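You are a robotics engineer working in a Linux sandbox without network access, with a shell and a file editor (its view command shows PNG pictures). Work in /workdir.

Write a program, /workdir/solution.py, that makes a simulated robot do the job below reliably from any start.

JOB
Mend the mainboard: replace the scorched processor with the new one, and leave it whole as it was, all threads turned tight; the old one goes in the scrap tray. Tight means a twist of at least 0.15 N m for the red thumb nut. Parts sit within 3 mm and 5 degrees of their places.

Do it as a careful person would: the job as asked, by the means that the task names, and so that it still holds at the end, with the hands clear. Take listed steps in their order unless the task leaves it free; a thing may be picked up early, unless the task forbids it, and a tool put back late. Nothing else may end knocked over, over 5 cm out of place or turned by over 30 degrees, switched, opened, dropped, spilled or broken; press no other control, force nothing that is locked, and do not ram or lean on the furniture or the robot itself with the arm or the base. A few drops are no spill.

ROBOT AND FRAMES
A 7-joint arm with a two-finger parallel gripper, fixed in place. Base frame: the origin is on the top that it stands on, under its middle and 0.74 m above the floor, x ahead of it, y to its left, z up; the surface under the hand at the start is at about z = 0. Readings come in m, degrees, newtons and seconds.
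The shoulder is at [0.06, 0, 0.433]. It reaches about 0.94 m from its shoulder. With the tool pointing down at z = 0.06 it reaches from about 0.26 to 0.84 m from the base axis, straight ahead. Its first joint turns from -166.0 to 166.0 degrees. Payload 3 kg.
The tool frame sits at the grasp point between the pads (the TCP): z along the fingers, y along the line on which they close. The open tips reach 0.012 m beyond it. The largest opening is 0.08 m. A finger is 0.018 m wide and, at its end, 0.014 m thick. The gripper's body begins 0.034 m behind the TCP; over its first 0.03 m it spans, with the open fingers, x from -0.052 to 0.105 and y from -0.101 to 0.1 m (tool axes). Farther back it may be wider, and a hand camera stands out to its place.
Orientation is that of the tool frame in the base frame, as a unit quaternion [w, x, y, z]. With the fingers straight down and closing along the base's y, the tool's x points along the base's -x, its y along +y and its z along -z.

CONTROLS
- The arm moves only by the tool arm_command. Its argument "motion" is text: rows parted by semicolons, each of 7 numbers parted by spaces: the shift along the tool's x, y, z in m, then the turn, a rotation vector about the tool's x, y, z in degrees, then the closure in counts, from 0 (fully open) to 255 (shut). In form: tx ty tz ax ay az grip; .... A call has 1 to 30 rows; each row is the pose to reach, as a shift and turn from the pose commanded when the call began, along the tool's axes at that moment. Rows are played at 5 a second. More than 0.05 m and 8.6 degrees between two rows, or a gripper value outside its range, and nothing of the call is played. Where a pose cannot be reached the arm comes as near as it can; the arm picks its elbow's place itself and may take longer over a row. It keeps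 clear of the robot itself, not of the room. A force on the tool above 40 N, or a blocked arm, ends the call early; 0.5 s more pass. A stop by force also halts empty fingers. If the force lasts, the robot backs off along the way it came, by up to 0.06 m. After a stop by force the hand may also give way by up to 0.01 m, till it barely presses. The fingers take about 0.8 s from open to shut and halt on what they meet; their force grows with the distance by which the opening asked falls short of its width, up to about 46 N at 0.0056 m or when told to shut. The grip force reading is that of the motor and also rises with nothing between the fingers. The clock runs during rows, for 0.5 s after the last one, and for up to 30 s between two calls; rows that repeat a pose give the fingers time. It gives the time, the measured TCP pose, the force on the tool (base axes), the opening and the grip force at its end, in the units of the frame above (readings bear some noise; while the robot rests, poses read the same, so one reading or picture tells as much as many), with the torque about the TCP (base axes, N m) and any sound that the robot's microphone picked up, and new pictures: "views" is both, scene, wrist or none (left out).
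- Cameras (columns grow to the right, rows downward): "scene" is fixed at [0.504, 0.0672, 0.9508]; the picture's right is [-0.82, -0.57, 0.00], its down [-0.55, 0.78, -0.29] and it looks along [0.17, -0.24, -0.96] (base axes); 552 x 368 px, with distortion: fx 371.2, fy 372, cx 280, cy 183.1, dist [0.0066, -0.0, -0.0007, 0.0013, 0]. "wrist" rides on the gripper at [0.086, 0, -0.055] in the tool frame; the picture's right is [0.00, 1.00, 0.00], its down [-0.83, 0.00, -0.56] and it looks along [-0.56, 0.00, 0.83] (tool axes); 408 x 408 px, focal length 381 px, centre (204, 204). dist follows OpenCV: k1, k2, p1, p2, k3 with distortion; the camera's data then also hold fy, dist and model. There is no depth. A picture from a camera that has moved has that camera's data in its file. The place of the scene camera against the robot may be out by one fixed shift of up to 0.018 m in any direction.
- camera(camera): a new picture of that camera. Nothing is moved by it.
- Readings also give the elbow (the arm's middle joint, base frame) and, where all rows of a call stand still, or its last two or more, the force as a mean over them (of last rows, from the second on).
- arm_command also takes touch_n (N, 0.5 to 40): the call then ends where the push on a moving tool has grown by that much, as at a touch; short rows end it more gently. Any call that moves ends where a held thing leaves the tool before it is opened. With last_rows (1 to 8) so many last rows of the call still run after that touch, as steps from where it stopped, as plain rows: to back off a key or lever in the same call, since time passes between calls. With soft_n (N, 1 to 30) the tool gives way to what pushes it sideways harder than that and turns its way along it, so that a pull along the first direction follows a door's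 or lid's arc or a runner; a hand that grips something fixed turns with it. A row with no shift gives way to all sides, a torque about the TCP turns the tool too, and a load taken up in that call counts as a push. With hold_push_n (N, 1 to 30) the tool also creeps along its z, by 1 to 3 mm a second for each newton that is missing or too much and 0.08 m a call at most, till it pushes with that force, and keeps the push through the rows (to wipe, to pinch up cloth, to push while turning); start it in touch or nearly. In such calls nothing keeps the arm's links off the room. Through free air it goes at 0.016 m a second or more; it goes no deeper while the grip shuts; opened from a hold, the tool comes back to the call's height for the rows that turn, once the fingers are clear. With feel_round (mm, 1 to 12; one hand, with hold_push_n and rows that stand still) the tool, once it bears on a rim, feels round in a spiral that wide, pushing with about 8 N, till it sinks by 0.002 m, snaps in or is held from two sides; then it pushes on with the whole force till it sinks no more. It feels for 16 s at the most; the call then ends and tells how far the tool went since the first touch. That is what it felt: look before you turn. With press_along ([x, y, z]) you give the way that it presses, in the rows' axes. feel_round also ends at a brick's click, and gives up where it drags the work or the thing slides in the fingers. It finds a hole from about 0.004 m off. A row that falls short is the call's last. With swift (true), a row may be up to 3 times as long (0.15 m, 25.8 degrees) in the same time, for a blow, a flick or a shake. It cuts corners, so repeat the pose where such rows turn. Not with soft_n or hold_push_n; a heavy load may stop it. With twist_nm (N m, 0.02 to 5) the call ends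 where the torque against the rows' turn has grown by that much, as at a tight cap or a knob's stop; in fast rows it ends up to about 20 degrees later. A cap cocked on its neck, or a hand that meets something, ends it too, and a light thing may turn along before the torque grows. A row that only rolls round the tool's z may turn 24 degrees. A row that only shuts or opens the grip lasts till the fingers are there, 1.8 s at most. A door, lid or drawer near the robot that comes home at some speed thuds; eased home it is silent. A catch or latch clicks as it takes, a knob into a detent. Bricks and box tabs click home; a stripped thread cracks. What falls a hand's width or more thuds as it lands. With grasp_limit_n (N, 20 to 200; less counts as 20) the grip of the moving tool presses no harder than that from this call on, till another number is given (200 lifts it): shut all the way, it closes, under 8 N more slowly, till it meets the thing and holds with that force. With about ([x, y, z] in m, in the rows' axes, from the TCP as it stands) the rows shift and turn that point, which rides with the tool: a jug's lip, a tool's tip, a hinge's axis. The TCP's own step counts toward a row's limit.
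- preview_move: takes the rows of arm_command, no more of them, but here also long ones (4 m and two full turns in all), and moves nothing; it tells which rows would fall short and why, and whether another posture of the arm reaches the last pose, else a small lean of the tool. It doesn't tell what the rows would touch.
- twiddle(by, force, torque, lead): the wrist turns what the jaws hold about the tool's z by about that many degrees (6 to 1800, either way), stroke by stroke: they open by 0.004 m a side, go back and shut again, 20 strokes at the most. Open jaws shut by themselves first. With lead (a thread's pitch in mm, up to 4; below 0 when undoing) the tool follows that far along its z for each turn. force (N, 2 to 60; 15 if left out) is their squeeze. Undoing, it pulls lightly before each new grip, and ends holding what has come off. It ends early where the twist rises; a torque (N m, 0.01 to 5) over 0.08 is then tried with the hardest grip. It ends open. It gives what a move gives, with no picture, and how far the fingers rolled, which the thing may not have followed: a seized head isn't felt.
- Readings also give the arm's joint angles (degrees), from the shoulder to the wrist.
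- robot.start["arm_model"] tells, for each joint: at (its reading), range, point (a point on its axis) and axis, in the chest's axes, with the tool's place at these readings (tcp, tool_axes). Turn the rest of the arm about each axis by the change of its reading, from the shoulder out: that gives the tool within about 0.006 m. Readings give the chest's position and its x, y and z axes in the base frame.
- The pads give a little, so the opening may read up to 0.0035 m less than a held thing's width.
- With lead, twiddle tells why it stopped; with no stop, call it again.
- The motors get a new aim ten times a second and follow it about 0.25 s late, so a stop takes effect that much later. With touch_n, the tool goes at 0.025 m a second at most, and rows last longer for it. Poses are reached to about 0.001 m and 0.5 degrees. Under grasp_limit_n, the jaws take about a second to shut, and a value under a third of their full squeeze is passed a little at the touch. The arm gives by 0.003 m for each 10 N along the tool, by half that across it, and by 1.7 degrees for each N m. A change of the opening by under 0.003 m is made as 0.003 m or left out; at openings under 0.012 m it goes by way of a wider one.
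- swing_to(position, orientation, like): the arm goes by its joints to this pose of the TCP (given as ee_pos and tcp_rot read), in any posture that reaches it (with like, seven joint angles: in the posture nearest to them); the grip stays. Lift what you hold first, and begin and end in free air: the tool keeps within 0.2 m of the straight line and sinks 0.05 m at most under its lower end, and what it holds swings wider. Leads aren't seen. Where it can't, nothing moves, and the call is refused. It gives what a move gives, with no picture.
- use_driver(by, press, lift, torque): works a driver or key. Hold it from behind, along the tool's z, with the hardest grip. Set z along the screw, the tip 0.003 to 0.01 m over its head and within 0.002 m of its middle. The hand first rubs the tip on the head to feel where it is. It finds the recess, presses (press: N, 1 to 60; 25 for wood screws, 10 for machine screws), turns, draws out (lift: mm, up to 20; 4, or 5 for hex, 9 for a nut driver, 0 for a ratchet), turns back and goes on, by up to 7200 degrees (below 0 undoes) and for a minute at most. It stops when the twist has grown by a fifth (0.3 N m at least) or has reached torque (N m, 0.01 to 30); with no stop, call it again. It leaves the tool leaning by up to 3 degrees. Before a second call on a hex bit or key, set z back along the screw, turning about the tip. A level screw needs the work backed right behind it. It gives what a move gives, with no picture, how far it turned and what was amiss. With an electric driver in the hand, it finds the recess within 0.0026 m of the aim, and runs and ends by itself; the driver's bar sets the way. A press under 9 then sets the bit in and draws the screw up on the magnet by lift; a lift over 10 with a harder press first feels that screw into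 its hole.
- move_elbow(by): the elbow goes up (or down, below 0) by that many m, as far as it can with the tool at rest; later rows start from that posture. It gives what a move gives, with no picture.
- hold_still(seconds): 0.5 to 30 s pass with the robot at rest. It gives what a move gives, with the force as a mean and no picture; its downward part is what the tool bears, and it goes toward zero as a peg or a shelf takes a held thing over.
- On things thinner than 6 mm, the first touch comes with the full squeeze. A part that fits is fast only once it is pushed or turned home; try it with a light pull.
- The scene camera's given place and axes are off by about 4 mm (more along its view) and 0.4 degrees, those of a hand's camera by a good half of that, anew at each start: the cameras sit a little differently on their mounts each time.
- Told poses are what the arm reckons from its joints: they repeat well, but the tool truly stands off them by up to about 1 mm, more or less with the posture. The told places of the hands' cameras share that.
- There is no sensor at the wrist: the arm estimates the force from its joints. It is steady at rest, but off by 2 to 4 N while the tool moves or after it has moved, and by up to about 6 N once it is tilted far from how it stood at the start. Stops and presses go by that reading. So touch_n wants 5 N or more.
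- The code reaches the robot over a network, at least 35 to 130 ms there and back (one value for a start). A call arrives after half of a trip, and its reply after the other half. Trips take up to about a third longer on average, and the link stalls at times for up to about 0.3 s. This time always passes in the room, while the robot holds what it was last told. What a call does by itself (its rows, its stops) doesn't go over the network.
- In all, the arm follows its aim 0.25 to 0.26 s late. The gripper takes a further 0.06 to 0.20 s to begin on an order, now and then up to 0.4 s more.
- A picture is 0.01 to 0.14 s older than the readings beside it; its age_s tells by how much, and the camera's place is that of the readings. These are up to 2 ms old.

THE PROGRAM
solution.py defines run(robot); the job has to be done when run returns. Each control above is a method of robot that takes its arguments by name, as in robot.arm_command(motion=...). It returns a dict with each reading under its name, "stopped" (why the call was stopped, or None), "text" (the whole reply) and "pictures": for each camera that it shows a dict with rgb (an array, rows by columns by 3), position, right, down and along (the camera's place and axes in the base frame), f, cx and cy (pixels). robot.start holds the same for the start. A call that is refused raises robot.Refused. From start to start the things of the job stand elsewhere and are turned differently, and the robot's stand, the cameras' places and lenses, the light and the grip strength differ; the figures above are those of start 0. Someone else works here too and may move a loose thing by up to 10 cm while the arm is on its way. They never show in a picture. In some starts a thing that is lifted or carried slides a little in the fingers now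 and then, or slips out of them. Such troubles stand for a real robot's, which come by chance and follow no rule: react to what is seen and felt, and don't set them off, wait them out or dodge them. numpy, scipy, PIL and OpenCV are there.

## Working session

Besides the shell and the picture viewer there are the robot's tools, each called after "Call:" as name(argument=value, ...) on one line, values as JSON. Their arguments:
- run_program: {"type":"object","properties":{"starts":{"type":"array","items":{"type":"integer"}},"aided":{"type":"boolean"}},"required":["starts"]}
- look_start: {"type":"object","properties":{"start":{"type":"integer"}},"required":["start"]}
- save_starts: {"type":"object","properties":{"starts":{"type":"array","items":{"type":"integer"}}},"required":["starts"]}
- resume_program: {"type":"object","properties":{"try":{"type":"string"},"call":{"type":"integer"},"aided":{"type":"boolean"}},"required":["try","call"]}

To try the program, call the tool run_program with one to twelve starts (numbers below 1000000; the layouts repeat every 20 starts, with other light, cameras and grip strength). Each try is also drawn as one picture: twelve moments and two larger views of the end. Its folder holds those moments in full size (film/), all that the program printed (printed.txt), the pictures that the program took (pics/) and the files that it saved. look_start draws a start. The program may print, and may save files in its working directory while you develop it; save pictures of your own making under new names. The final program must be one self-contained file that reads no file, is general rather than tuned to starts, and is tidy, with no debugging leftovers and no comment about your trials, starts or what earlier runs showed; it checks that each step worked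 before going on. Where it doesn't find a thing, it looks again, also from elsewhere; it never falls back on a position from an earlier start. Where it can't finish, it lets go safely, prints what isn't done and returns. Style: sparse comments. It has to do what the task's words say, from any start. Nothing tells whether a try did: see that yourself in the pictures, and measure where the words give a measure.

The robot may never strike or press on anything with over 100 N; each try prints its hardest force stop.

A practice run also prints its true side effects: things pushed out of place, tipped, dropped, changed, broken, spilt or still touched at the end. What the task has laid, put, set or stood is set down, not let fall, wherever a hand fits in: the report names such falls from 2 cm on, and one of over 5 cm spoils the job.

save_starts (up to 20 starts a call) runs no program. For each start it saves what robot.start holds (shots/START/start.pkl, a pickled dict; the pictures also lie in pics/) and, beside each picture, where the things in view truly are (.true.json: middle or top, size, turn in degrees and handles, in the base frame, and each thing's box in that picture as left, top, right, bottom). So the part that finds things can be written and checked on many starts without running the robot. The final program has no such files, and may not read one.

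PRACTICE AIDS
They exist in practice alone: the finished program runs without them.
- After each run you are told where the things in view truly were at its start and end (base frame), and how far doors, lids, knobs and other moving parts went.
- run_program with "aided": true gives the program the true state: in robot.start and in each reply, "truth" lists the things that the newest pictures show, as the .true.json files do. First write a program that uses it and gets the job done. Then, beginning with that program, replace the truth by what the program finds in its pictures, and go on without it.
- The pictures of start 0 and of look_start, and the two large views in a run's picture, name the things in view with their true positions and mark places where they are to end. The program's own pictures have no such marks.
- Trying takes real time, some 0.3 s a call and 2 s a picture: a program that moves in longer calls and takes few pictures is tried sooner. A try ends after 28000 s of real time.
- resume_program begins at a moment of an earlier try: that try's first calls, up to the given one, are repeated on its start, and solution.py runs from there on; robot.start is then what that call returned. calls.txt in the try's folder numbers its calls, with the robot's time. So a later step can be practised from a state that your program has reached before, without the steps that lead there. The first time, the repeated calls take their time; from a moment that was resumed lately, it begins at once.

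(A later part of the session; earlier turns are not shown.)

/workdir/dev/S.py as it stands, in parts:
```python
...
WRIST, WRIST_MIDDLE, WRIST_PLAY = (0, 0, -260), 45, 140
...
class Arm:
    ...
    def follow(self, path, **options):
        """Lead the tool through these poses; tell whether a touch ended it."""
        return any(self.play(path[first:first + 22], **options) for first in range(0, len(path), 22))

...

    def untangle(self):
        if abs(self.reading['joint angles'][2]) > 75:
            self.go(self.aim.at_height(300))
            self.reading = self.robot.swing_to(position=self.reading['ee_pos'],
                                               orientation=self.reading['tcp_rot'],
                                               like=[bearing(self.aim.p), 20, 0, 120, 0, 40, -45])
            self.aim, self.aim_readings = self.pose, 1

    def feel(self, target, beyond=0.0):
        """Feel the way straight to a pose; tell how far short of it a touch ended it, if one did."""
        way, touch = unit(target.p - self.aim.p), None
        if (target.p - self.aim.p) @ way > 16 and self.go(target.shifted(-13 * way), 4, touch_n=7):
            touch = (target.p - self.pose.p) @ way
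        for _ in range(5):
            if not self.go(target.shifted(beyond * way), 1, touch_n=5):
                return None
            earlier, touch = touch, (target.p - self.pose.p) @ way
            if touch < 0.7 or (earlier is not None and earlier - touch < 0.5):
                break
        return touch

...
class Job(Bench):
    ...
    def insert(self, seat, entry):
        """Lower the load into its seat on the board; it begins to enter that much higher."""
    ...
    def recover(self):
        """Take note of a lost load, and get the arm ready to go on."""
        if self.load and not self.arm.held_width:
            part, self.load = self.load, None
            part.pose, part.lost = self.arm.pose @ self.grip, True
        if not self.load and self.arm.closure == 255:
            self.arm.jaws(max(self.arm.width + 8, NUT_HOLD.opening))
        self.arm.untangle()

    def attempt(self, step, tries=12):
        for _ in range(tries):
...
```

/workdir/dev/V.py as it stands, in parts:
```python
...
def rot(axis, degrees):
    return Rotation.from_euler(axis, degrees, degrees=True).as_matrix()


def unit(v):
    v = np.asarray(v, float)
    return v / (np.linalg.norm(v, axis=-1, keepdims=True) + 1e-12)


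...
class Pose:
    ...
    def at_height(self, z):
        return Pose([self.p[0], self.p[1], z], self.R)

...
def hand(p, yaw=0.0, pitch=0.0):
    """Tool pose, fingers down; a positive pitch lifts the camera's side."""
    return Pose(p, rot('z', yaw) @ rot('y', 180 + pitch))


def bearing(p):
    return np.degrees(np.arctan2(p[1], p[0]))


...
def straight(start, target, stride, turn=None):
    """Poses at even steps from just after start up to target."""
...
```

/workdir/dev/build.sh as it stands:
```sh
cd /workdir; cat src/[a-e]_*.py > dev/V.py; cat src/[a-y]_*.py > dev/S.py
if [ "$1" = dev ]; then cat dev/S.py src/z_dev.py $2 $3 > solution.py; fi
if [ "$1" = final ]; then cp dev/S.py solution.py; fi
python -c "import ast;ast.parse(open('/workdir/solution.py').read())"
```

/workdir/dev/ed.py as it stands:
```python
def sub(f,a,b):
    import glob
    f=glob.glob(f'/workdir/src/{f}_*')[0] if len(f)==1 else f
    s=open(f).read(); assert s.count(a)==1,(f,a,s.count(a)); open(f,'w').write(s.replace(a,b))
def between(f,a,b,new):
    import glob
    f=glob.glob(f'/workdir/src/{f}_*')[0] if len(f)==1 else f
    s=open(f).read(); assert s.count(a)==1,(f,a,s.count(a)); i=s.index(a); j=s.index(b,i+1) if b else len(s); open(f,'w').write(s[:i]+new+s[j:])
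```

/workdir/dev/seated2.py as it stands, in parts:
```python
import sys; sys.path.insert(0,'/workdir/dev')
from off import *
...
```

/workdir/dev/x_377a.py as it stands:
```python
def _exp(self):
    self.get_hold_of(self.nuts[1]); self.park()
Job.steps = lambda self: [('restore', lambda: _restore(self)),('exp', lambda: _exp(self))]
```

```bash
cd /workdir; cat src/a_geometry.py; cat src/h_*.py
```

```text
"""Replace the scorched processor on the mainboard.

The parts are known by their shapes. Their edges are fitted to the pictures before
every pick and every placement, and each step is checked by touch and by sight.
"""
from collections import namedtuple
from contextlib import suppress
from itertools import compress, groupby, product

import cv2
import numpy as np
from scipy.spatial.transform import Rotation

MM = 1e-3


# ---------------------------------------------------------------- geometry

def rot(axis, degrees):
    return Rotation.from_euler(axis, degrees, degrees=True).as_matrix()


def unit(v):
    v = np.asarray(v, float)
    return v / (np.linalg.norm(v, axis=-1, keepdims=True) + 1e-12)


def wrap(angle, period=360.0):
    return (angle + period / 2) % period - period / 2


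class Pose:
    """A rigid frame; all lengths in this program are millimetres."""

    def __init__(self, p=(0, 0, 0), R=None):
        self.p = np.array(p, float)
        self.R = np.eye(3) if R is None else R

    def __matmul__(self, other):
        return Pose(self.p + self.R @ other.p, self.R @ other.R)

    def __call__(self, points):
        return np.asarray(points, float) @ self.R.T + self.p

    def inv(self):
        return Pose(-self.R.T @ self.p, self.R.T)

    def nudged(self, step):
        return self @ Pose(step[:3], Rotation.from_rotvec(step[3:6], degrees=True).as_matrix())

    def step_to(self, other):
        rel = self.inv() @ other
        return np.r_[rel.p, Rotation.from_matrix(rel.R).as_rotvec(degrees=True)]

    def shifted(self, by):
        return Pose(self.p + by, self.R)

    def raised(self, by):
        return self.shifted((0, 0, by))

    def turned(self, degrees):
        return Pose(self.p, self.R @ rot('z', degrees))

    def at_height(self, z):
        return Pose([self.p[0], self.p[1], z], self.R)

    @property
    def yaw(self):
        return np.degrees(np.arctan2(-self.R[0, 1], self.R[1, 1]))

    @property
    def tilt(self):
        return np.degrees(np.arccos(np.clip(self.R[2, 2], -1, 1)))


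def flat(p, yaw=0.0):
    return Pose(p, rot('z', yaw))


def hand(p, yaw=0.0, pitch=0.0):
    """Tool pose, fingers down; a positive pitch lifts the camera's side."""
    return Pose(p, rot('z', yaw) @ rot('y', 180 + pitch))


def bearing(p):
    return np.degrees(np.arctan2(p[1], p[0]))


def apart(a, b):
    return np.linalg.norm(np.subtract(a, b)[..., :2], axis=-1)


def excess(p, centre, radius):
    """By how much, and which way, a point lies outside a circle on the bench."""
    return unit(np.subtract(p, centre) * [1, 1, 0]) * max(0, apart(p, centre) - radius)


def box(pose, low, high):
    return pose, np.array(low, float), np.array(high, float)


def straight(start, target, stride, turn=None):
    """Poses at even steps from just after start up to target."""
    turn = wrap(target.yaw - start.yaw) if turn is None else turn
    lean = Rotation.from_matrix((rot('z', turn) @ start.R).T @ target.R).as_rotvec(degrees=True)
    way = target.p - start.p
    count = int(max(np.linalg.norm(way) / stride, (abs(turn) + np.linalg.norm(lean)) / 8)) + 1
    return [Pose(start.p + k * way, rot('z', k * turn) @ start.R).nudged(np.r_[0, 0, 0, k * lean])
            for k in np.linspace(0, 1, count + 1)[1:]]


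def lattice(low, high, spacing):
    axes = [np.linspace(a, b, int(np.ceil((b - a) / spacing)) + 1) for a, b in zip(low, high)]
    return np.stack(np.meshgrid(*axes), -1).reshape(-1, 3)


def skyline(boxes, points, margin):
    """The height of the tallest box under or near each point."""
    tops = np.zeros(points.shape[:-1])
    for pose, low, high in boxes:
        back = flat(pose.p * [1, 1, 0], pose.yaw).inv()
        corners, xy = back(pose(lattice(low, high, 1e3))), back(points)[..., :2]
        over = (xy > corners[:, :2].min(0) - margin) & (xy < corners[:, :2].max(0) + margin)
        tops = np.maximum(tops, over.all(-1) * corners[:, 2].max())
    return tops


def hidden(eye, points, boxes):
    """Which points lie behind one of the boxes, seen from the eye."""
    out = np.zeros(len(points), bool)
    for pose, low, high in boxes:
        back = pose.inv()
        origin = back(eye)
        way = back(points) - origin
        way[np.abs(way) < 1e-9] = 1e-9
        a, b = (low - origin) / way, (high - origin) / way
        enter, leave = np.minimum(a, b).max(1), np.maximum(a, b).min(1)
        out |= (enter < leave) & (leave > 0) & (enter < 1 - 1.5 / np.linalg.norm(way, axis=1))
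    return out


# ---------------------------------------------------------------- keeping track of things

CHIP_SEAT, COOLER_SEAT, NUT_SEAT, NUT_PERCH = 21.7, 26.7, 31.7, 36.0
TRAY_FLOOR, STAND_TOP, TALLEST_LOOSE = 4.0, 15.0, 38.0
NUT_HEAD, NUT_LEAN = (0, 0, 31.5), 82
OVERHEAD, WORK_RADIUS, FINGERTIPS = 300, 220, 12

# The levels and leans at which a loose thing is looked for: first the likely ones, then the others.
RESTS = {TRAY: [[(0, 0)]],
         CHIP: [[(STAND_TOP, 0)], [(15, 20), (15, 40)]],
         COOLER: [[(0, 0)], [(COOLER_SEAT, 0), (15, 15), (18, 30)], [(30, 55)]],
         NUT: [[(0, 0), (10, NUT_LEAN), (38, 180)], [(22, 0), (50, 0), (10, 28), (18, 55), (40, 110)]]}

Hold = namedtuple('Hold', 'widths opening squeeze height slack turns footprint')
NUT_HOLD = Hold((18.5, 23.5), 36, 30, 33.0, 9, sorted(range(-180, 180, 30), key=abs), [(-14, 14, -33, 33)])
ENDWISE_HOLD = NUT_HOLD._replace(widths=(34.5, 42), opening=50, height=18.85)
CHIP_HOLD = Hold((27, 39.5), 46, 22, 9.6, 5.5, (-90, 90), [(-20, 20, -44, 44), (-44, 44, -20, 20)])
COOLER_HOLD = Hold((49.5, 54.5), 64, 35, 20.0, 13, (0, 180),
                   [(-61, 61, -10, 10), (-27, 27, -27, 27), (-11, 11, -47, 47)])
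Way = namedtuple('Way', 'tool hold drawback')


class Part:
    def __init__(self, name, model, hold=None, seat=None):
        self.name, self.model, self.hold, self.seat = name, model, hold, seat
        self.pose = None
        self.mounted = self.lost = self.astray = False


def gold_corner_first(views, pose):
    """A processor's pose, turned so that its gold corner lies toward its +x and +y."""
    corner = np.array([(12.5, 12.5, 4.9), (9, 13, 4.9), (13, 9, 4.9), (11, 11, 4.9)])
    poses = [pose.turned(turn) for turn in range(0, 360, 90)]
    gold = np.mean([[view.colours(each(corner)) @ CHANNELS[GOLD] for view in views] for each in poses], (1, 2))
    second, first = np.sort(gold)[-2:]
    if first < second + 12:
        raise Mishap('the gold corner of the processor is not to be seen')
    return poses[gold.argmax()]


def scorched(view, pose):
    middle = view.colours(pose(lattice((-3, -3, 4.9), (3, 3, 4.9), 2)))
    corners = view.colours(pose(lattice((-12.5, -12.5, 4.9), (12.5, 12.5, 4.9), 25)))
    return np.median(middle[:, 1]) < 0.8 * np.median(corners[:, 1])


def face_down(view, pose):
    """Whether a processor shows its green underside."""
    return view.colours(pose(lattice((-12, -12, 2), (12, 12, 2), 4)), view.paint(GREEN)).mean() > 0.75


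def finned(view, pose):
    """Whether stripes at the even pitch of the cooler's fins show there."""
    points = lattice((-24, -18, COOLER.top), (24, 18, COOLER.top), 1)
    shades = view.colours(pose(points)).mean(1)
    shades -= shades.mean()
    ripple = abs(shades @ np.exp(2j * np.pi * points[:, 0] / FIN_PITCH))
    return ripple > 0.3 * np.sqrt(len(points) / 2 * (shades @ shades + 1))


class Bench:
    """Where the board and its parts are, and how to see that again."""

    def __init__(self, arm):
        self.arm = arm
        self.board, self.tray = Part('mainboard', BOARD), Part('scrap tray', TRAY)
        self.cooler = Part('cooler', COOLER, COOLER_HOLD, Pose((0, 0, COOLER_SEAT)))
        self.old, self.new = (Part(name + ' processor', CHIP, CHIP_HOLD, Pose((0, 0, CHIP_SEAT)))
                              for name in ('scorched', 'new'))
        self.nuts = [Part(name + ' nut', NUT, NUT_HOLD, Pose((x, 0, NUT_SEAT)))
                     for name, x in (('first', -50), ('second', 50))]
        self.parts = [self.cooler, self.old, self.new] + self.nuts
        self.load = self.grip = self.ground = self.home = None

    def pose_of(self, part):
        return self.arm.pose @ self.grip if part is self.load else part.pose

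    def boxes(self, but):
        """The parts that may hide one from a camera."""
        return [solid for part in self.parts if part is not but and part.pose
                for solid in part.model.boxes(self.pose_of(part), 3 if part is self.load else 1)]

    def obstacles(self, but):
        return [solid for thing in self.parts + [self.board, self.tray] if thing is not but and thing.pose
                for solid in thing.model.boxes(thing.pose)]

    def set_board(self, pose):
        for part in self.parts:
            if part.mounted:
                part.pose = pose @ (self.board.pose.inv() @ part.pose if part.pose else part.seat)
        self.board.pose = pose

    def safe_height(self, poses):
        """How high the tool must be at these poses for the hand and its load to pass over everything."""
        local = [underside(self.arm.width)]
        if self.load:
            local.append(self.grip(self.load.model.hull))
        points = np.array([pose.at_height(0)(np.vstack(local)) for pose in poses])
        tops = np.maximum(skyline(self.obstacles(self.load), points, 6) + 10, TALLEST_LOOSE + 5)
        return max((tops - points[..., 2]).max(), self.free_height(poses) if self.load else 0)

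    def free_height(self, poses):
        """How high the tool must be for a load that slides down to the fingertips to clear the board."""
        points = np.array([(pose.at_height(0) @ self.grip)(self.load.model.hull) for pose in poses])
        slide = points[..., 2].max() + FINGERTIPS
        return (skyline(BOARD.boxes(self.board.pose), points, 6) + slide - points[..., 2]).max()

    def in_the_clear(self, tool):
        return not self.ground or self.ground.danger(tool(underside(self.arm.width))) < tool.p[2] / 3

    def travel(self, target):
        """Go there no higher than need be, so that a load that slips has no long fall."""
        stride = 25 if self.load else 40
        way = [self.arm.aim, *map(reachable, self.arm.route(target, stride)[:-1]), target]
        floor = [0] + [self.safe_height([a] + straight(a, b, 10)) for a, b in zip(way, way[1:])] + [0]
        way = [pose.at_height(max(pose.p[2], *floor[i:i + 2])) for i, pose in enumerate(way)]
        way = [self.arm.aim, way[0]] + way + [way[-1], target, target]
        path = [pose for a, b in zip(way, way[1:]) for pose in straight(a, b, 1.1 * stride)]
        for clear, poses in groupby(path, self.in_the_clear):
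            if clear:
                self.arm.follow(list(poses))
            elif self.arm.follow(list(poses), touch_n=12):
                self.arm.rise(30)
                raise Mishap('the hand met something on its way')

    def gaze(self, point, yaw, height):
        """A picture of a point; the hand leans to keep the arm at ease, and stays near the board."""
        def aimed(pitch):
            tool = hand((0, 0, height), yaw, pitch)
            eye = tool @ self.arm.camera
            return tool.shifted(point - eye.p + eye.R[:, 2] * eye.p[2] / eye.R[2, 2])

        def strain(pitch):
            wrist = apart(aimed(pitch)((0, 0, -210)), 0)
            return max(REACH[0] + 0.4 * height - wrist, wrist - REACH[1], 0) + 2 * abs(pitch)

        tool = aimed(min(range(-20, 31, 5), key=strain))
        if self.board.pose:
            tool = tool.shifted(-excess(tool.p, self.board.pose.p, WORK_RADIUS))
        if height < OVERHEAD and not self.in_the_clear(tool):
            return self.gaze(point, yaw, OVERHEAD)
        self.arm.raise_elbow()
        self.travel(reachable(tool))
        return self.arm.view()

    def wide_views(self, centre, heights=(370,)):
        ahead = flat(centre * [1, 1, 0], bearing(centre))
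        for height in (190, 370) if self.load else heights:
            yield self.gaze(ahead.p, ahead.yaw, height)
        for shift, turn in (((0, 0, 0), -70), ((0, 0, 0), 90), ((-80, 0, 0), 0), ((0, 100, 0), 35),
                            ((0, -100, 0), -20), ((100, 0, 0), 0)):
            yield self.gaze(ahead(shift), ahead.yaw + turn, OVERHEAD)

    def scout(self):
        """Places where the board may be, before anything is known of it."""
        if self.arm.aim.p[2] < 360:
            self.arm.go(self.arm.aim.at_height(370))
        for heading in (None, 0, -35, 35, -70, 70):
            if heading is not None:
                self.arm.go(hand(flat((0, 0, 370), heading)((380, 0, 0)), heading))
            for camera in ('scene', 'wrist'):
                for match in search(self.arm.view(camera), BOARD, count=5):
                    if match.score > LIKELY and apart(match.pose.p, 0) < REACH[1] + 30:
                        yield match.pose.p

    def survey(self):
        """Find the board, and learn from it how the camera sits on the hand."""
        for place in self.scout():
            matches = search(next(self.wide_views(place)), BOARD, count=2)
            if matches and matches[0].score > SURE:
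                break
        else:
            raise Stuck('the mainboard is nowhere to be seen')
        for part in self.parts:
            part.mounted = part is not self.new
        self.set_board(matches[0].pose)
        views = [matches[0].fits[0].view]
        for turn, height in ((115, 120), (35, 140), (-45, 110), (-120, 140)):
            self.travel(hand(self.board.pose.raised(height).p, bearing(place) + WRIST_MIDDLE + turn))
            views.append(self.arm.view())
        for _ in range(2):
            matches = [hunt([view], BOARD, self.board.pose, (5, 5, 5, 1, 1, 2), self.boxes(self.board))
                       for view in views]
            fits = [match.fits[0] for match in matches if match.score > CERTAIN]
            if len(fits) < 4:
                raise Mishap('the board was not seen from all sides')
            mount, pose = solve_mount(fits)
            self.set_board(flat(pose.p, pose.yaw))
            for view in views:
                view.remount(mount)
        if any(apart(fit.pose.p, pose.p) > 1.5 for fit in fits[1:]):
            raise Mishap('the pictures of the board do not agree')
        self.arm.mount, self.home = mount, self.board.pose

    def watch_board(self, view):
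        """Measure the board in a picture; tell whether it still is about where it was."""
        before = self.board.pose
        match = hunt([view], BOARD, before, (3, 3, 0, 0, 0, 2), self.boxes(self.board))
        if match.score > SURE:
            self.set_board(flat(match.pose.p, match.pose.yaw))
            return apart(match.pose.p, before.p) < 6
        for wide in self.wide_views(before.p):
            for match in search(wide, BOARD, before.p[2], boxes=self.boxes(self.board), count=3):
                if match.score > SURE:
                    self.set_board(match.pose.at_height(before.p[2]))
                    return False
        raise Stuck('the mainboard is nowhere to be seen')

    def over_board(self, tool):
        """Bring the tool to a pose in the board's frame, and measure the board from there."""
        for _ in range(4):
            self.travel(self.board.pose @ tool)
            view = self.arm.view()
            if self.watch_board(view):
                return view
            tool = tool.raised(15)
        raise Mishap('the board could not be measured')

    def seated(self, part, view):
        """Whether a part sits in its seat, the right way round; if not, it counts as lost."""
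        seat = self.board.pose @ part.seat
        match = track([view], part.model, seat, (2, 2, 1, 2, 2, 2), self.boxes(part), 5)
        known = match.score > LIKELY and match.pose.tilt < 3 and self.identify(part, match)
        off = seat.step_to(part.pose)
        part.mounted = known and np.linalg.norm(off[:3]) < 2.2 and abs(off[5]) < 3
        part.lost = not part.mounted
        if part.mounted:
            part.pose = seat
        return part.mounted

    def candidates(self, part, view):
        """What may be the part in a picture, leaving out its twin where that is known to be."""
        model, matches = part.model, []
        twins = [self.pose_of(other)(model.middle) for other in self.parts
                 if other is not part and other.model is model and other.pose]
        for rests in RESTS[model]:
            matches += [match for level, lean in rests for match in search(view, model, level, lean)
                        if match.score > POSSIBLE and REACH[0] - 60 < apart(match.pose.p, 0) < REACH[1] + 80
                        and all(view.gap(match.pose(model.middle), twin) > 10 for twin in twins)]
            if any(match.score > CERTAIN for match in matches):
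                break
        return ranked(matches)

    def sightings(self, part):
        """Matches that may be a loose thing, each from a wide picture and, for its height, a nearer one."""
        model = part.model
        views = self.wide_views(part.pose.p, (190, 370)) if part.pose else self.wide_views(self.board.pose.p)
        for view in views:
            matches = self.candidates(part, view)
            while matches and model is not TRAY:
                place = matches[0].pose(model.middle)
                alike = [view.gap(match.pose(model.middle), place) < model.radius + 5 for match in matches]
                turn = -60 if wrist_turn(place, view.tool.yaw) > -80 else 60
                side = self.gaze(place, view.tool.yaw + turn, 150)
                yield best(cross_bearing(match, side, model, self.boxes(part)) for match in compress(matches, alike))
                matches = list(compress(matches, np.invert(alike)))
            yield from matches

    def measure(self, part, yaw_for, earlier=()):
        height = part.hold.height + 55 if part.hold else 60 if self.load else 110
        self.travel(reachable(hand(part.pose.raised(height).p, yaw_for(part.pose))))
        freedom = LOOSE if earlier or part.pose.tilt > 1 else (4, 4, 0, 0, 0, 4)
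        match = hunt([*earlier, self.arm.view()], part.model, part.pose, freedom, self.boxes(part),
                     SURE if self.load else CERTAIN)
        return match.fits[-1].score > SURE and self.identify(part, match)

    def convincing(self, part, sighting):
        """Print may pass for a part, so more is asked of a sighting in an unlikely place."""
        pose, last = sighting.pose, sighting.fits[-1]
        if part is self.cooler and apart(pose.p, part.pose.p) > 50 and not finned(last.view, pose):
            return False
        return last.score > (CERTAIN if self.ground.danger(pose(part.model.hull)) > 30 else LIKELY)

    def locate(self, part, yaw_for):
        """Measure a loose thing from close above, the hand at the yaw that suits its pose."""
        if part.pose and not part.lost and self.measure(part, yaw_for):
            return
        last_known, part.lost, part.astray = part.pose, True, bool(part.pose)
        for sighting in self.sightings(part):
            try:
                if (self.convincing(part, sighting) and self.identify(part, sighting)
                        and self.measure(part, yaw_for, [fit.view for fit in sighting.fits[1:]])):
                    last_known, part.lost = part.pose, False
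                    return
            finally:
                part.pose = last_known
        raise Stuck(f'the {part.name} is nowhere to be seen')

    def identify(self, part, match):
        """Take a match for the part, the right way round, unless it is the other processor."""
        pose, views = match.pose, [fit.view for fit in match.fits]
        bench = self.board.pose.p[2]
        if pose.tilt < 5:
            pose = flat(pose.p, pose.yaw).at_height(bench if pose.p[2] < bench + 2 else pose.p[2])
        if pose.tilt > 170:
            pose = hand(pose.p, pose.yaw)
        if part.model is CHIP and face_down(views[-1], pose):
            pose = pose if pose.tilt > 90 else pose @ hand((0, 0, 2.2))
        elif part.model is CHIP:
            if pose.tilt > 90 or any(scorched(view, pose) for view in views) != (part is self.old):
                return False
            pose = gold_corner_first(views, pose)
        elif part is self.cooler and abs(wrap(pose.yaw - part.pose.yaw)) > 90:
            pose = pose.turned(180)
        part.pose = pose
        return True

    def watch_load(self, view):
        """Measure where the held part sits in the fingers; it may have slid or swung there.

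        One picture tells little of the distance, so the simplest change that fits it is believed.
        """
        def fit(slide, freedom, doubt):
            guess = (view.tool @ self.grip).raised(-slide)
            match = track([view], self.load.model, guess, freedom, reach=6, frame=view.tool)
            drift = apart(match.pose.p, guess.p)
            return match._replace(score=match.score - doubt - np.clip(0.1 * (drift - 1.3), 0, 0.1))

        depth = 0.05 if self.load.model is NUT else 0.4
        matches = [fit(0, (1.5, 1.5, depth, 0.1, 0.1, 1), 0)]
        if matches[0].score < 0.85:
            matches += [fit(slide, (depth, 1.5, 2, 0.1, 0.1, 1), 0.04) for slide in range(2, 17, 2)]
            matches += [fit(slide, (3, 1.5, 2, 0.3, 3, 1), 0.1) for slide in range(-4, 17, 2)]
        match = best(matches)
        if match.score > POSSIBLE:
            self.grip = view.tool.inv() @ match.pose
```

```bash
cd /workdir; head -40 runs/054_start377/log.txt | cut -c1-1500; grep -n "WRIST\b\|FARTHEST\|REACH\b\|WRIST_PLAY\|WRIST_MIDDLE" src/[b-f]_*.py; grep -n -A12 "def reachable" src/*.py | cut -c1-170;  grep -n -A12 "def wrist_turn" src/*.py | cut -c1-170; cat dev/ed.py
```

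```text
## [-33.8, 51.6, -11.8, 94.3, 15.8, 35.9, 17.4] {'at': [25.71, -2.13, 1.33, 139.45, 0.08, 42.73, 26.97], 'range': [[-164.0, 164.0], [-99.0, 99.0], [-164.0, 164.0], [6.0, 174.0], [-164.0, 164.0], [-33.0, 179.0], [-209.0, 119.0]], 'point': [[0.06, 0.0, 0.0], [0.06, 0.0, 0.0], [0.0494, -0.0051, 0.3158], [0.1228, 0.0324, 0.3189], [0.4088, 0.1781, 0.0925], [0.4088, 0.1781, 0.0925], [0.4872, 0.218, -0.0145]], 'axis': [[0.0, 0.0, 1.0], [-0.4338, 0.901, 0.0], [-0.0335, -0.0161, 0.9993], [-0.4546, 0.8907, -0.0009], [0.6042, 0.3076, -0.7351], [-0.4536, 0.8912, 0.0001], [-0.0007, -0.0002, -1.0]], 'slides': [False, False, False, False, False, False, False], 'tcp': [0.4871, 0.218, -0.1145], 'tool_axes': [[-1.0, -0.0001, 0.0007], [-0.0001, 1.0, -0.0002], [-0.0007, -0.0002, -1.0]]}
==== STEP 0 at call 1
## Done: restore
==== STEP 0 at call 1
2 t557 get_hold_of>pick>locate>measure>travel {'touch_n': 12} [ 535.7 -470.5   96.2] y-71.0 tl0.1 F[-1.6, 3.5, 1.0] Tz0.01 w36.0/0.0 q3,7 -12,17 
      q [-33.7, 51.1, -11.8, 94.9, 15.7, 35.8, 17.0] elbow [0.297, -0.1791, 0.5691] None
3 PIC wrist get_hold_of>pick>locate>measure>view
      fit measure NUT 0.92/130 [ 535.44 -470.57    7.95] y18.39 tl80.1 d [-0.11 -0.02 -0.09  0.02  0.14 -0.  ] *0/1 first 0.92
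4 t559 get_hold_of>pick>close_on>jaws  [ 535.7 -470.4   96. ] y-71.0 tl0.2 F[-1.0, 2.6, -1.0] Tz-0.03 w49.8/0.1 q3,7 -12,17 
      q [-33.8, 51.0, -11.7, 95.2, 15.8, 35.3, 16.9] elbow [0.297, -0.1791, 0.5691] None
5 t564 get_hold_of>pick>close_on>travel {'touch_n': 12} [ 538.5 -440.3   64.5] y53.1 tl30.9 F[-0.5, 0.0, 1.0] Tz-0.05 w49.8/0.1 q3,7 -12,-57 
      q [-27.2, 54.7, -11.7, 95.0, -36.1, 38.0, -57.1] elbow [0.3229, -0.1539, 0.5501] None
6 t567 get_hold_of>pick>close_on>travel {'touch_n': 12} [ 540.4 -427.5   50.7] y108.6 tl45.0 F[-1.9, 0.6, -0.3] Tz-0.2 w49.8/0.1 q3,7 -33,-4 
      q [-11.0, 61.2, -33.0, 95.7, -125.8, 6.2, -4.4] elbow [0.356, -0.1029, 0.5249] None
7 t570 get_hold_of>pick>close_on>feel {'touch_n': 7} [ 548.7 -451.6   24.4] y108.7 tl45.0 F[1.8, 0.3, 0.7] Tz-0.32 w49.8/0.0 q3,7 -32,-7 
      q [-14.6, 67.2, -32.5, 87.9, -122.7, 4.7, -6.9] elbow [0.357, -0.123, 0.4909] None
8 t573 get_hold_of>pick>close_on>feel {'touch_n': 5} [ 551.7 -460.5   15.8] y108.7 tl45.0 F[-0.2, 1.9, 1.7] Tz-0.22 w49.8/0.1 q3,7 -33,-8 
      q [-15.7, 69.5, -32.7, 84.8, -120.8, 3.9, -8.4] elbow [0.356, -0.1301, 0.4789] None
9 t574 get_hold_of>pick>take>grasp {'grasp_limit_n': 30} [ 551.8 -460.5   15.9] y108.7 tl45.0 F[-0.4, 1.8, 1.7] Tz-0.21 w38.7/26.9 q3,7 -33,-8 
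      q [-15.7, 69.5, -32.7, 84.8, -120.9, 3.9, -8.4] elbow [0.356, -0.1301, 0.4789] None
10 t576 get_hold_of>pick>take>rise {'touch_n': 12} [ 551.5 -460.7   37. ] y108.7 tl45.0 F[-0.3, 1.5, -0.5] Tz-0.21 w38.7/27.3 q3,7 -34,-9 
      q [-14.8, 66.7, -33.7, 87.2, -121.1, 3.1, -9.0] elbow [0.3548, -0.125, 0.4953] None
11 t581 get_hold_of>stand_up>over_board>travel {'touch_n': 12} [ 580.4 -401.9   64.3] y101.7 tl28.4 F[-0.1, 2.3, 0.3] Tz-0.22 w38.7/27.0 q3,7 -40,43 
      q [-10.3, 77.0, -39.5, 61.2, -154.8, -33.0, 42.6] elbow [0.368, -0.1089, 0.4419] None
12 t582 get_hold_of>stand_up>over_board>travel  [ 581.5 -400.1   64.9] y101.7 tl27.9 F[0.0, 1.0, 0.6] Tz-0.09 w38.7/27.3 q3,7 -34,47 out of reach, approached as far as the arm can: row 1 (row 1: joint 5, 6 at its end (1 is at the shoulder); short by 0.022 m and 6.0 degrees)
      q [-12.3, 75.5, -34.4, 60.7, -162.8, -32.5, 47.4] elbow [0.366, -0.114, 0.446] None
## Mishap: a pose was out of reach
13 t585 get_hold_of>stand_up>over_board>travel {'touch_n': 12} [ 589.  -384.7   72.6] y159.3 tl23.2 F[-2.1, 3.1, -0.3] Tz-0.1 w38.7/27.3 q3,7 -4,-41 
      q [-39.0, 64.0, -3.9, 70.4, -153.7, -25.9, -41.1] elbow [0.305, -0.2058, 0.498] None
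14 t586 get_hold_of>stand_up>over_board>travel  [ 590.2 -378.4   73.3] y176.0 tl22.1 F[-0.3, 2.8, 0.8] Tz-0.15 w38.7/27.0 q3,7 6,-52 out of reach, approached as far as the arm can: row 3 (row 3: joint 5, 6 at its end (1 is at the shoulder); short by 0.002 m and 6.0 degrees)
      q [-45.2, 68.3, 5.6, 62.8, -163.5, -33.0, -52.5] elbow [0.2938, -0.2241, 0.474] None
## Mishap: a pose was out of reach
15 t588 get_hold_of>stand_up>over_board>travel  [ 597.3 -361.1   81.5] y157.2 tl18.1 F[-0.7, 1.7, -1.5] Tz-0.1 w38.7/26.7 q3,7 -9,-28 out of reach, approached as far as the arm can: row 6 (row 6: joint 5, 6 at its end (1 is at the shoulder); short by 0.007 m and 6.0 degrees)
      q [-32.0, 65.5, -8.8, 65.7, -158.6, -32.9, -28.0] elbow [0.326, -0.1811, 0.49] None
## Mishap: a pose was out of reach
16 t589 get_hold_of>stand_up>over_board>travel  [ 598.5 -357.7   82.8] y154.2 tl17.6 F[-0.4, 2.4, 0.0] Tz-0.09 w38.7/27.3 q3,7 -8,-21 out of reach, approached as far as the arm can: row 3 (row 3: joint 5, 6 at its end (1 is at the shoulder); short by 0.004 m and 3.0 degrees)
      q [-31.6, 65.3, -7.6, 65.5, -162.8, -33.0, -21.1] elbow [0.3279, -0.178, 0.4909] None
## Mishap: a pose was out of reach
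17 t590 get_hold_of>stand_up>over_board>travel  [ 597.5 -356.2   84.3] y153.4 tl17.6 F[-0.5, 2.2, -0.1] Tz-0.12 w38.7/27.5 q3,7 -8,-20 out of reach, approached as far as the arm can: row 3 (row 3: joint 5, 6 at its end (1 is at the shoulder); short by 0.005 m and 5.0 degrees)
      q [-31.0, 64.7, -8.2, 66.4, -162.5, -32.7, -20.1] elbow [0.3289, -0.175, 0.4939] None
src/f_ground.py:3:REACH, FARTHEST = (330, 790), 835
src/f_ground.py:4:WRIST, WRIST_MIDDLE, WRIST_PLAY = (0, 0, -260), 45, 140
src/f_ground.py:10:    return wrap(yaw - bearing(p) - WRIST_MIDDLE)
src/f_ground.py:15:    return yaw if abs(wrist_turn(p, yaw)) < WRIST_PLAY - 15 else yaw + 180
src/f_ground.py:19:    return tool.shifted(-excess(tool(WRIST), 0, FARTHEST - 15))
src/f_ground.py:96:            fine = (gap > 0) & (reach > REACH[0]) & (reach < REACH[1])
src/f_ground.py:98:                fine &= np.abs(wrist_turn(np.moveaxis(self.points, -1, 0), yaw)) < WRIST_PLAY
src/f_ground.py:18:def reachable(tool):
src/f_ground.py-19-    return tool.shifted(-excess(tool(WRIST), 0, FARTHEST - 15))
src/f_ground.py-20-
src/f_ground.py-21-
src/f_ground.py-22-def underside(opening):
src/f_ground.py-23-    """Points under the fingers and the body of the hand, in the tool's frame."""
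src/f_ground.py-24-    fingers = [(x, side * (opening / 2 + y), z) for x in (-9, -3, 3, 9) for side in (-1, 1)
src/f_ground.py-25-               for y, z in ((0, 12), (7, 12), (14, 12), (20, 0), (26, -15))]
src/f_ground.py-26-    return np.vstack([fingers, lattice((-52, -101, -34), (105, 101, -34), 14)])
src/f_ground.py-27-
src/f_ground.py-28-
src/f_ground.py-29-def covered(pose, rectangles, points):
src/f_ground.py-30-    x, y, _ = np.moveaxis(pose.inv()(points), -1, 0)
src/f_ground.py:8:def wrist_turn(p, yaw):
src/f_ground.py-9-    """How far the wrist is from the middle of its range with the hand at this place and yaw."""
src/f_ground.py-10-    return wrap(yaw - bearing(p) - WRIST_MIDDLE)
src/f_ground.py-11-
src/f_ground.py-12-
src/f_ground.py-13-def handy_yaw(p, yaw):
src/f_ground.py-14-    """This yaw, or the opposite one where the wrist has no room for it."""
src/f_ground.py-15-    return yaw if abs(wrist_turn(p, yaw)) < WRIST_PLAY - 15 else yaw + 180
src/f_ground.py-16-
src/f_ground.py-17-
src/f_ground.py-18-def reachable(tool):
src/f_ground.py-19-    return tool.shifted(-excess(tool(WRIST), 0, FARTHEST - 15))
src/f_ground.py-20-
def sub(f,a,b):
    import glob
    f=glob.glob(f'/workdir/src/{f}_*')[0] if len(f)==1 else f
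    s=open(f).read(); assert s.count(a)==1,(f,a,s.count(a)); open(f,'w').write(s.replace(a,b))
def between(f,a,b,new):
    import glob
    f=glob.glob(f'/workdir/src/{f}_*')[0] if len(f)==1 else f
    s=open(f).read(); assert s.count(a)==1,(f,a,s.count(a)); i=s.index(a); j=s.index(b,i+1) if b else len(s); open(f,'w').write(s[:i]+new+s[j:])
```

```bash
cd /workdir; cat > /tmp/e.py <<'EOF'
import sys; sys.path.insert(0,'/workdir/dev')
from ed import *
between('g','    def untangle(self):','    def feel(self','''    def untangle(self):
        """Turns and leans may swing the elbow or the forearm round, till the joints have no room left."""
        elbow, _, forearm = np.abs(self.reading['joint angles'][2:5])
        if elbow < 75 and forearm < 100:
            return
        heading, top = bearing(self.aim.p), self.aim.at_height(300)
        if forearm >= 100:
            along_forearm = rot('z', heading) @ unit((1, 0, -1))
            top.R = Rotation.from_rotvec(np.cross(top.R[:, 2], along_forearm)).as_matrix() @ top.R
        self.follow(straight(self.aim, top, 25))
        x, y, z, w = Rotation.from_matrix(hand(top.p, heading + WRIST_MIDDLE).R).as_quat().tolist()
        self.reading = self.robot.swing_to(position=self.reading['ee_pos'], orientation=[w, x, y, z],
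                                           like=[heading, 20, 0, 120, 0, 40, -WRIST_MIDDLE])
        self.aim, self.aim_readings = self.pose, 1

''')
sub('h','''        stride = 25 if self.load else 40
''','''        self.arm.untangle()
        stride = 25 if self.load else 40
''')
EOF
python /tmp/e.py; sh dev/build.sh dev dev/x_377.py dev/x_377a.py; for r in 052 053; do cat runs/${r}_start*/calls.txt | grep -c swing_to; done; head -3 runs/053_start378/calls.txt | cut -c1-300
```

```text
0
0
1 1.0 s arm_command
2 1.0 s camera
3 4.4 s move_elbow
```

Call:
resume_program(try="053_start377", call=111)

```text
start 377: the program ran to its end; ended at 712 s after 66 calls; force stops 0; side effects: none; picture: runs/055_start377/film.png
truly, at the start (base frame, m): processor middle [0.725, -0.135, 0.018], turned 180.0 degrees; finned cooler middle [0.63, -0.303, 0.04], turned -180.0 degrees; red thumb nut middle [0.68, -0.303, 0.051], turned -180.0 degrees; red thumb nut middle [0.58, -0.303, 0.051], turned -180.0 degrees; scrap tray top [0.591, -0.126, 0.004], turned 121.0 degrees
truly, at the end (base frame, m): processor middle [0.725, -0.135, 0.018], turned 180.0 degrees; finned cooler middle [0.63, -0.302, 0.04], turned -180.0 degrees; red thumb nut middle [0.675, -0.412, 0.019], turned 48.0 degrees; red thumb nut middle [0.618, -0.427, 0.019], turned -76.0 degrees; scrap tray top [0.591, -0.126, 0.004], turned 121.0 degrees; leaflet middle [0.66, -0.589, 0.133], turned 180.0 degrees; mainboard middle [0.629, -0.294, 0.02], turned 180.0 degrees; orange fuse carton middle [0.835, -0.3, 0.009], turned -90.0 degrees; chip stand middle [0.725, -0.135, 0.008], turned 180.0 degrees; white triac carton middle [0.835, -0.17, 0.009], turned -90.0 degrees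; scrap tray middle [0.591, -0.126, 0.011], turned 121.0 degrees; blue mailer right inner wall middle [0.929, -0.209, 0.002], turned to 0.0 degrees (shut 90.0, open 0.0); blue mailer right lid wing middle [1.016, -0.382, 0.002], turned to 0.0 degrees (shut 90.0, open 0.0); blue mailer right back ear middle [1.005, -0.295, 0.002], turned to 0.0 degrees (shut 90.0, open 0.0); blue mailer right wall top middle [0.962, -0.209, 0.002], turned to 0.0 degrees (shut 90.0, open 0.0); dimmer cover middle [0.297, -0.395, 0.041], turned 180.0 degrees
truly, parts that move: blue mailer right inner wall turns from 90 (shut) to 0 (open) degrees: 0 at the start, 0 to 0 on the way, 0 at the end; blue mailer right wall top turns from 90 (shut) to 0 (open) degrees: 0 at the start, 0 to 0 on the way, 0 at the end; blue mailer right back ear turns from 90 (shut) to 0 (open) degrees: 0 at the start, 0 to 0 on the way, 0 at the end; blue mailer right lid wing turns from 90 (shut) to 0 (open) degrees: 0 at the start, 0 to 0 on the way, 0 at the end; blue mailer right outer wall turns from 90 (shut) to 0 (open) degrees: -0 at the start, -0 to -0 on the way, -0 at the end; blue mailer right front ear turns from 90 (shut) to 0 (open) degrees: -0 at the start, -0 to -0 on the way, -0 at the end
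```

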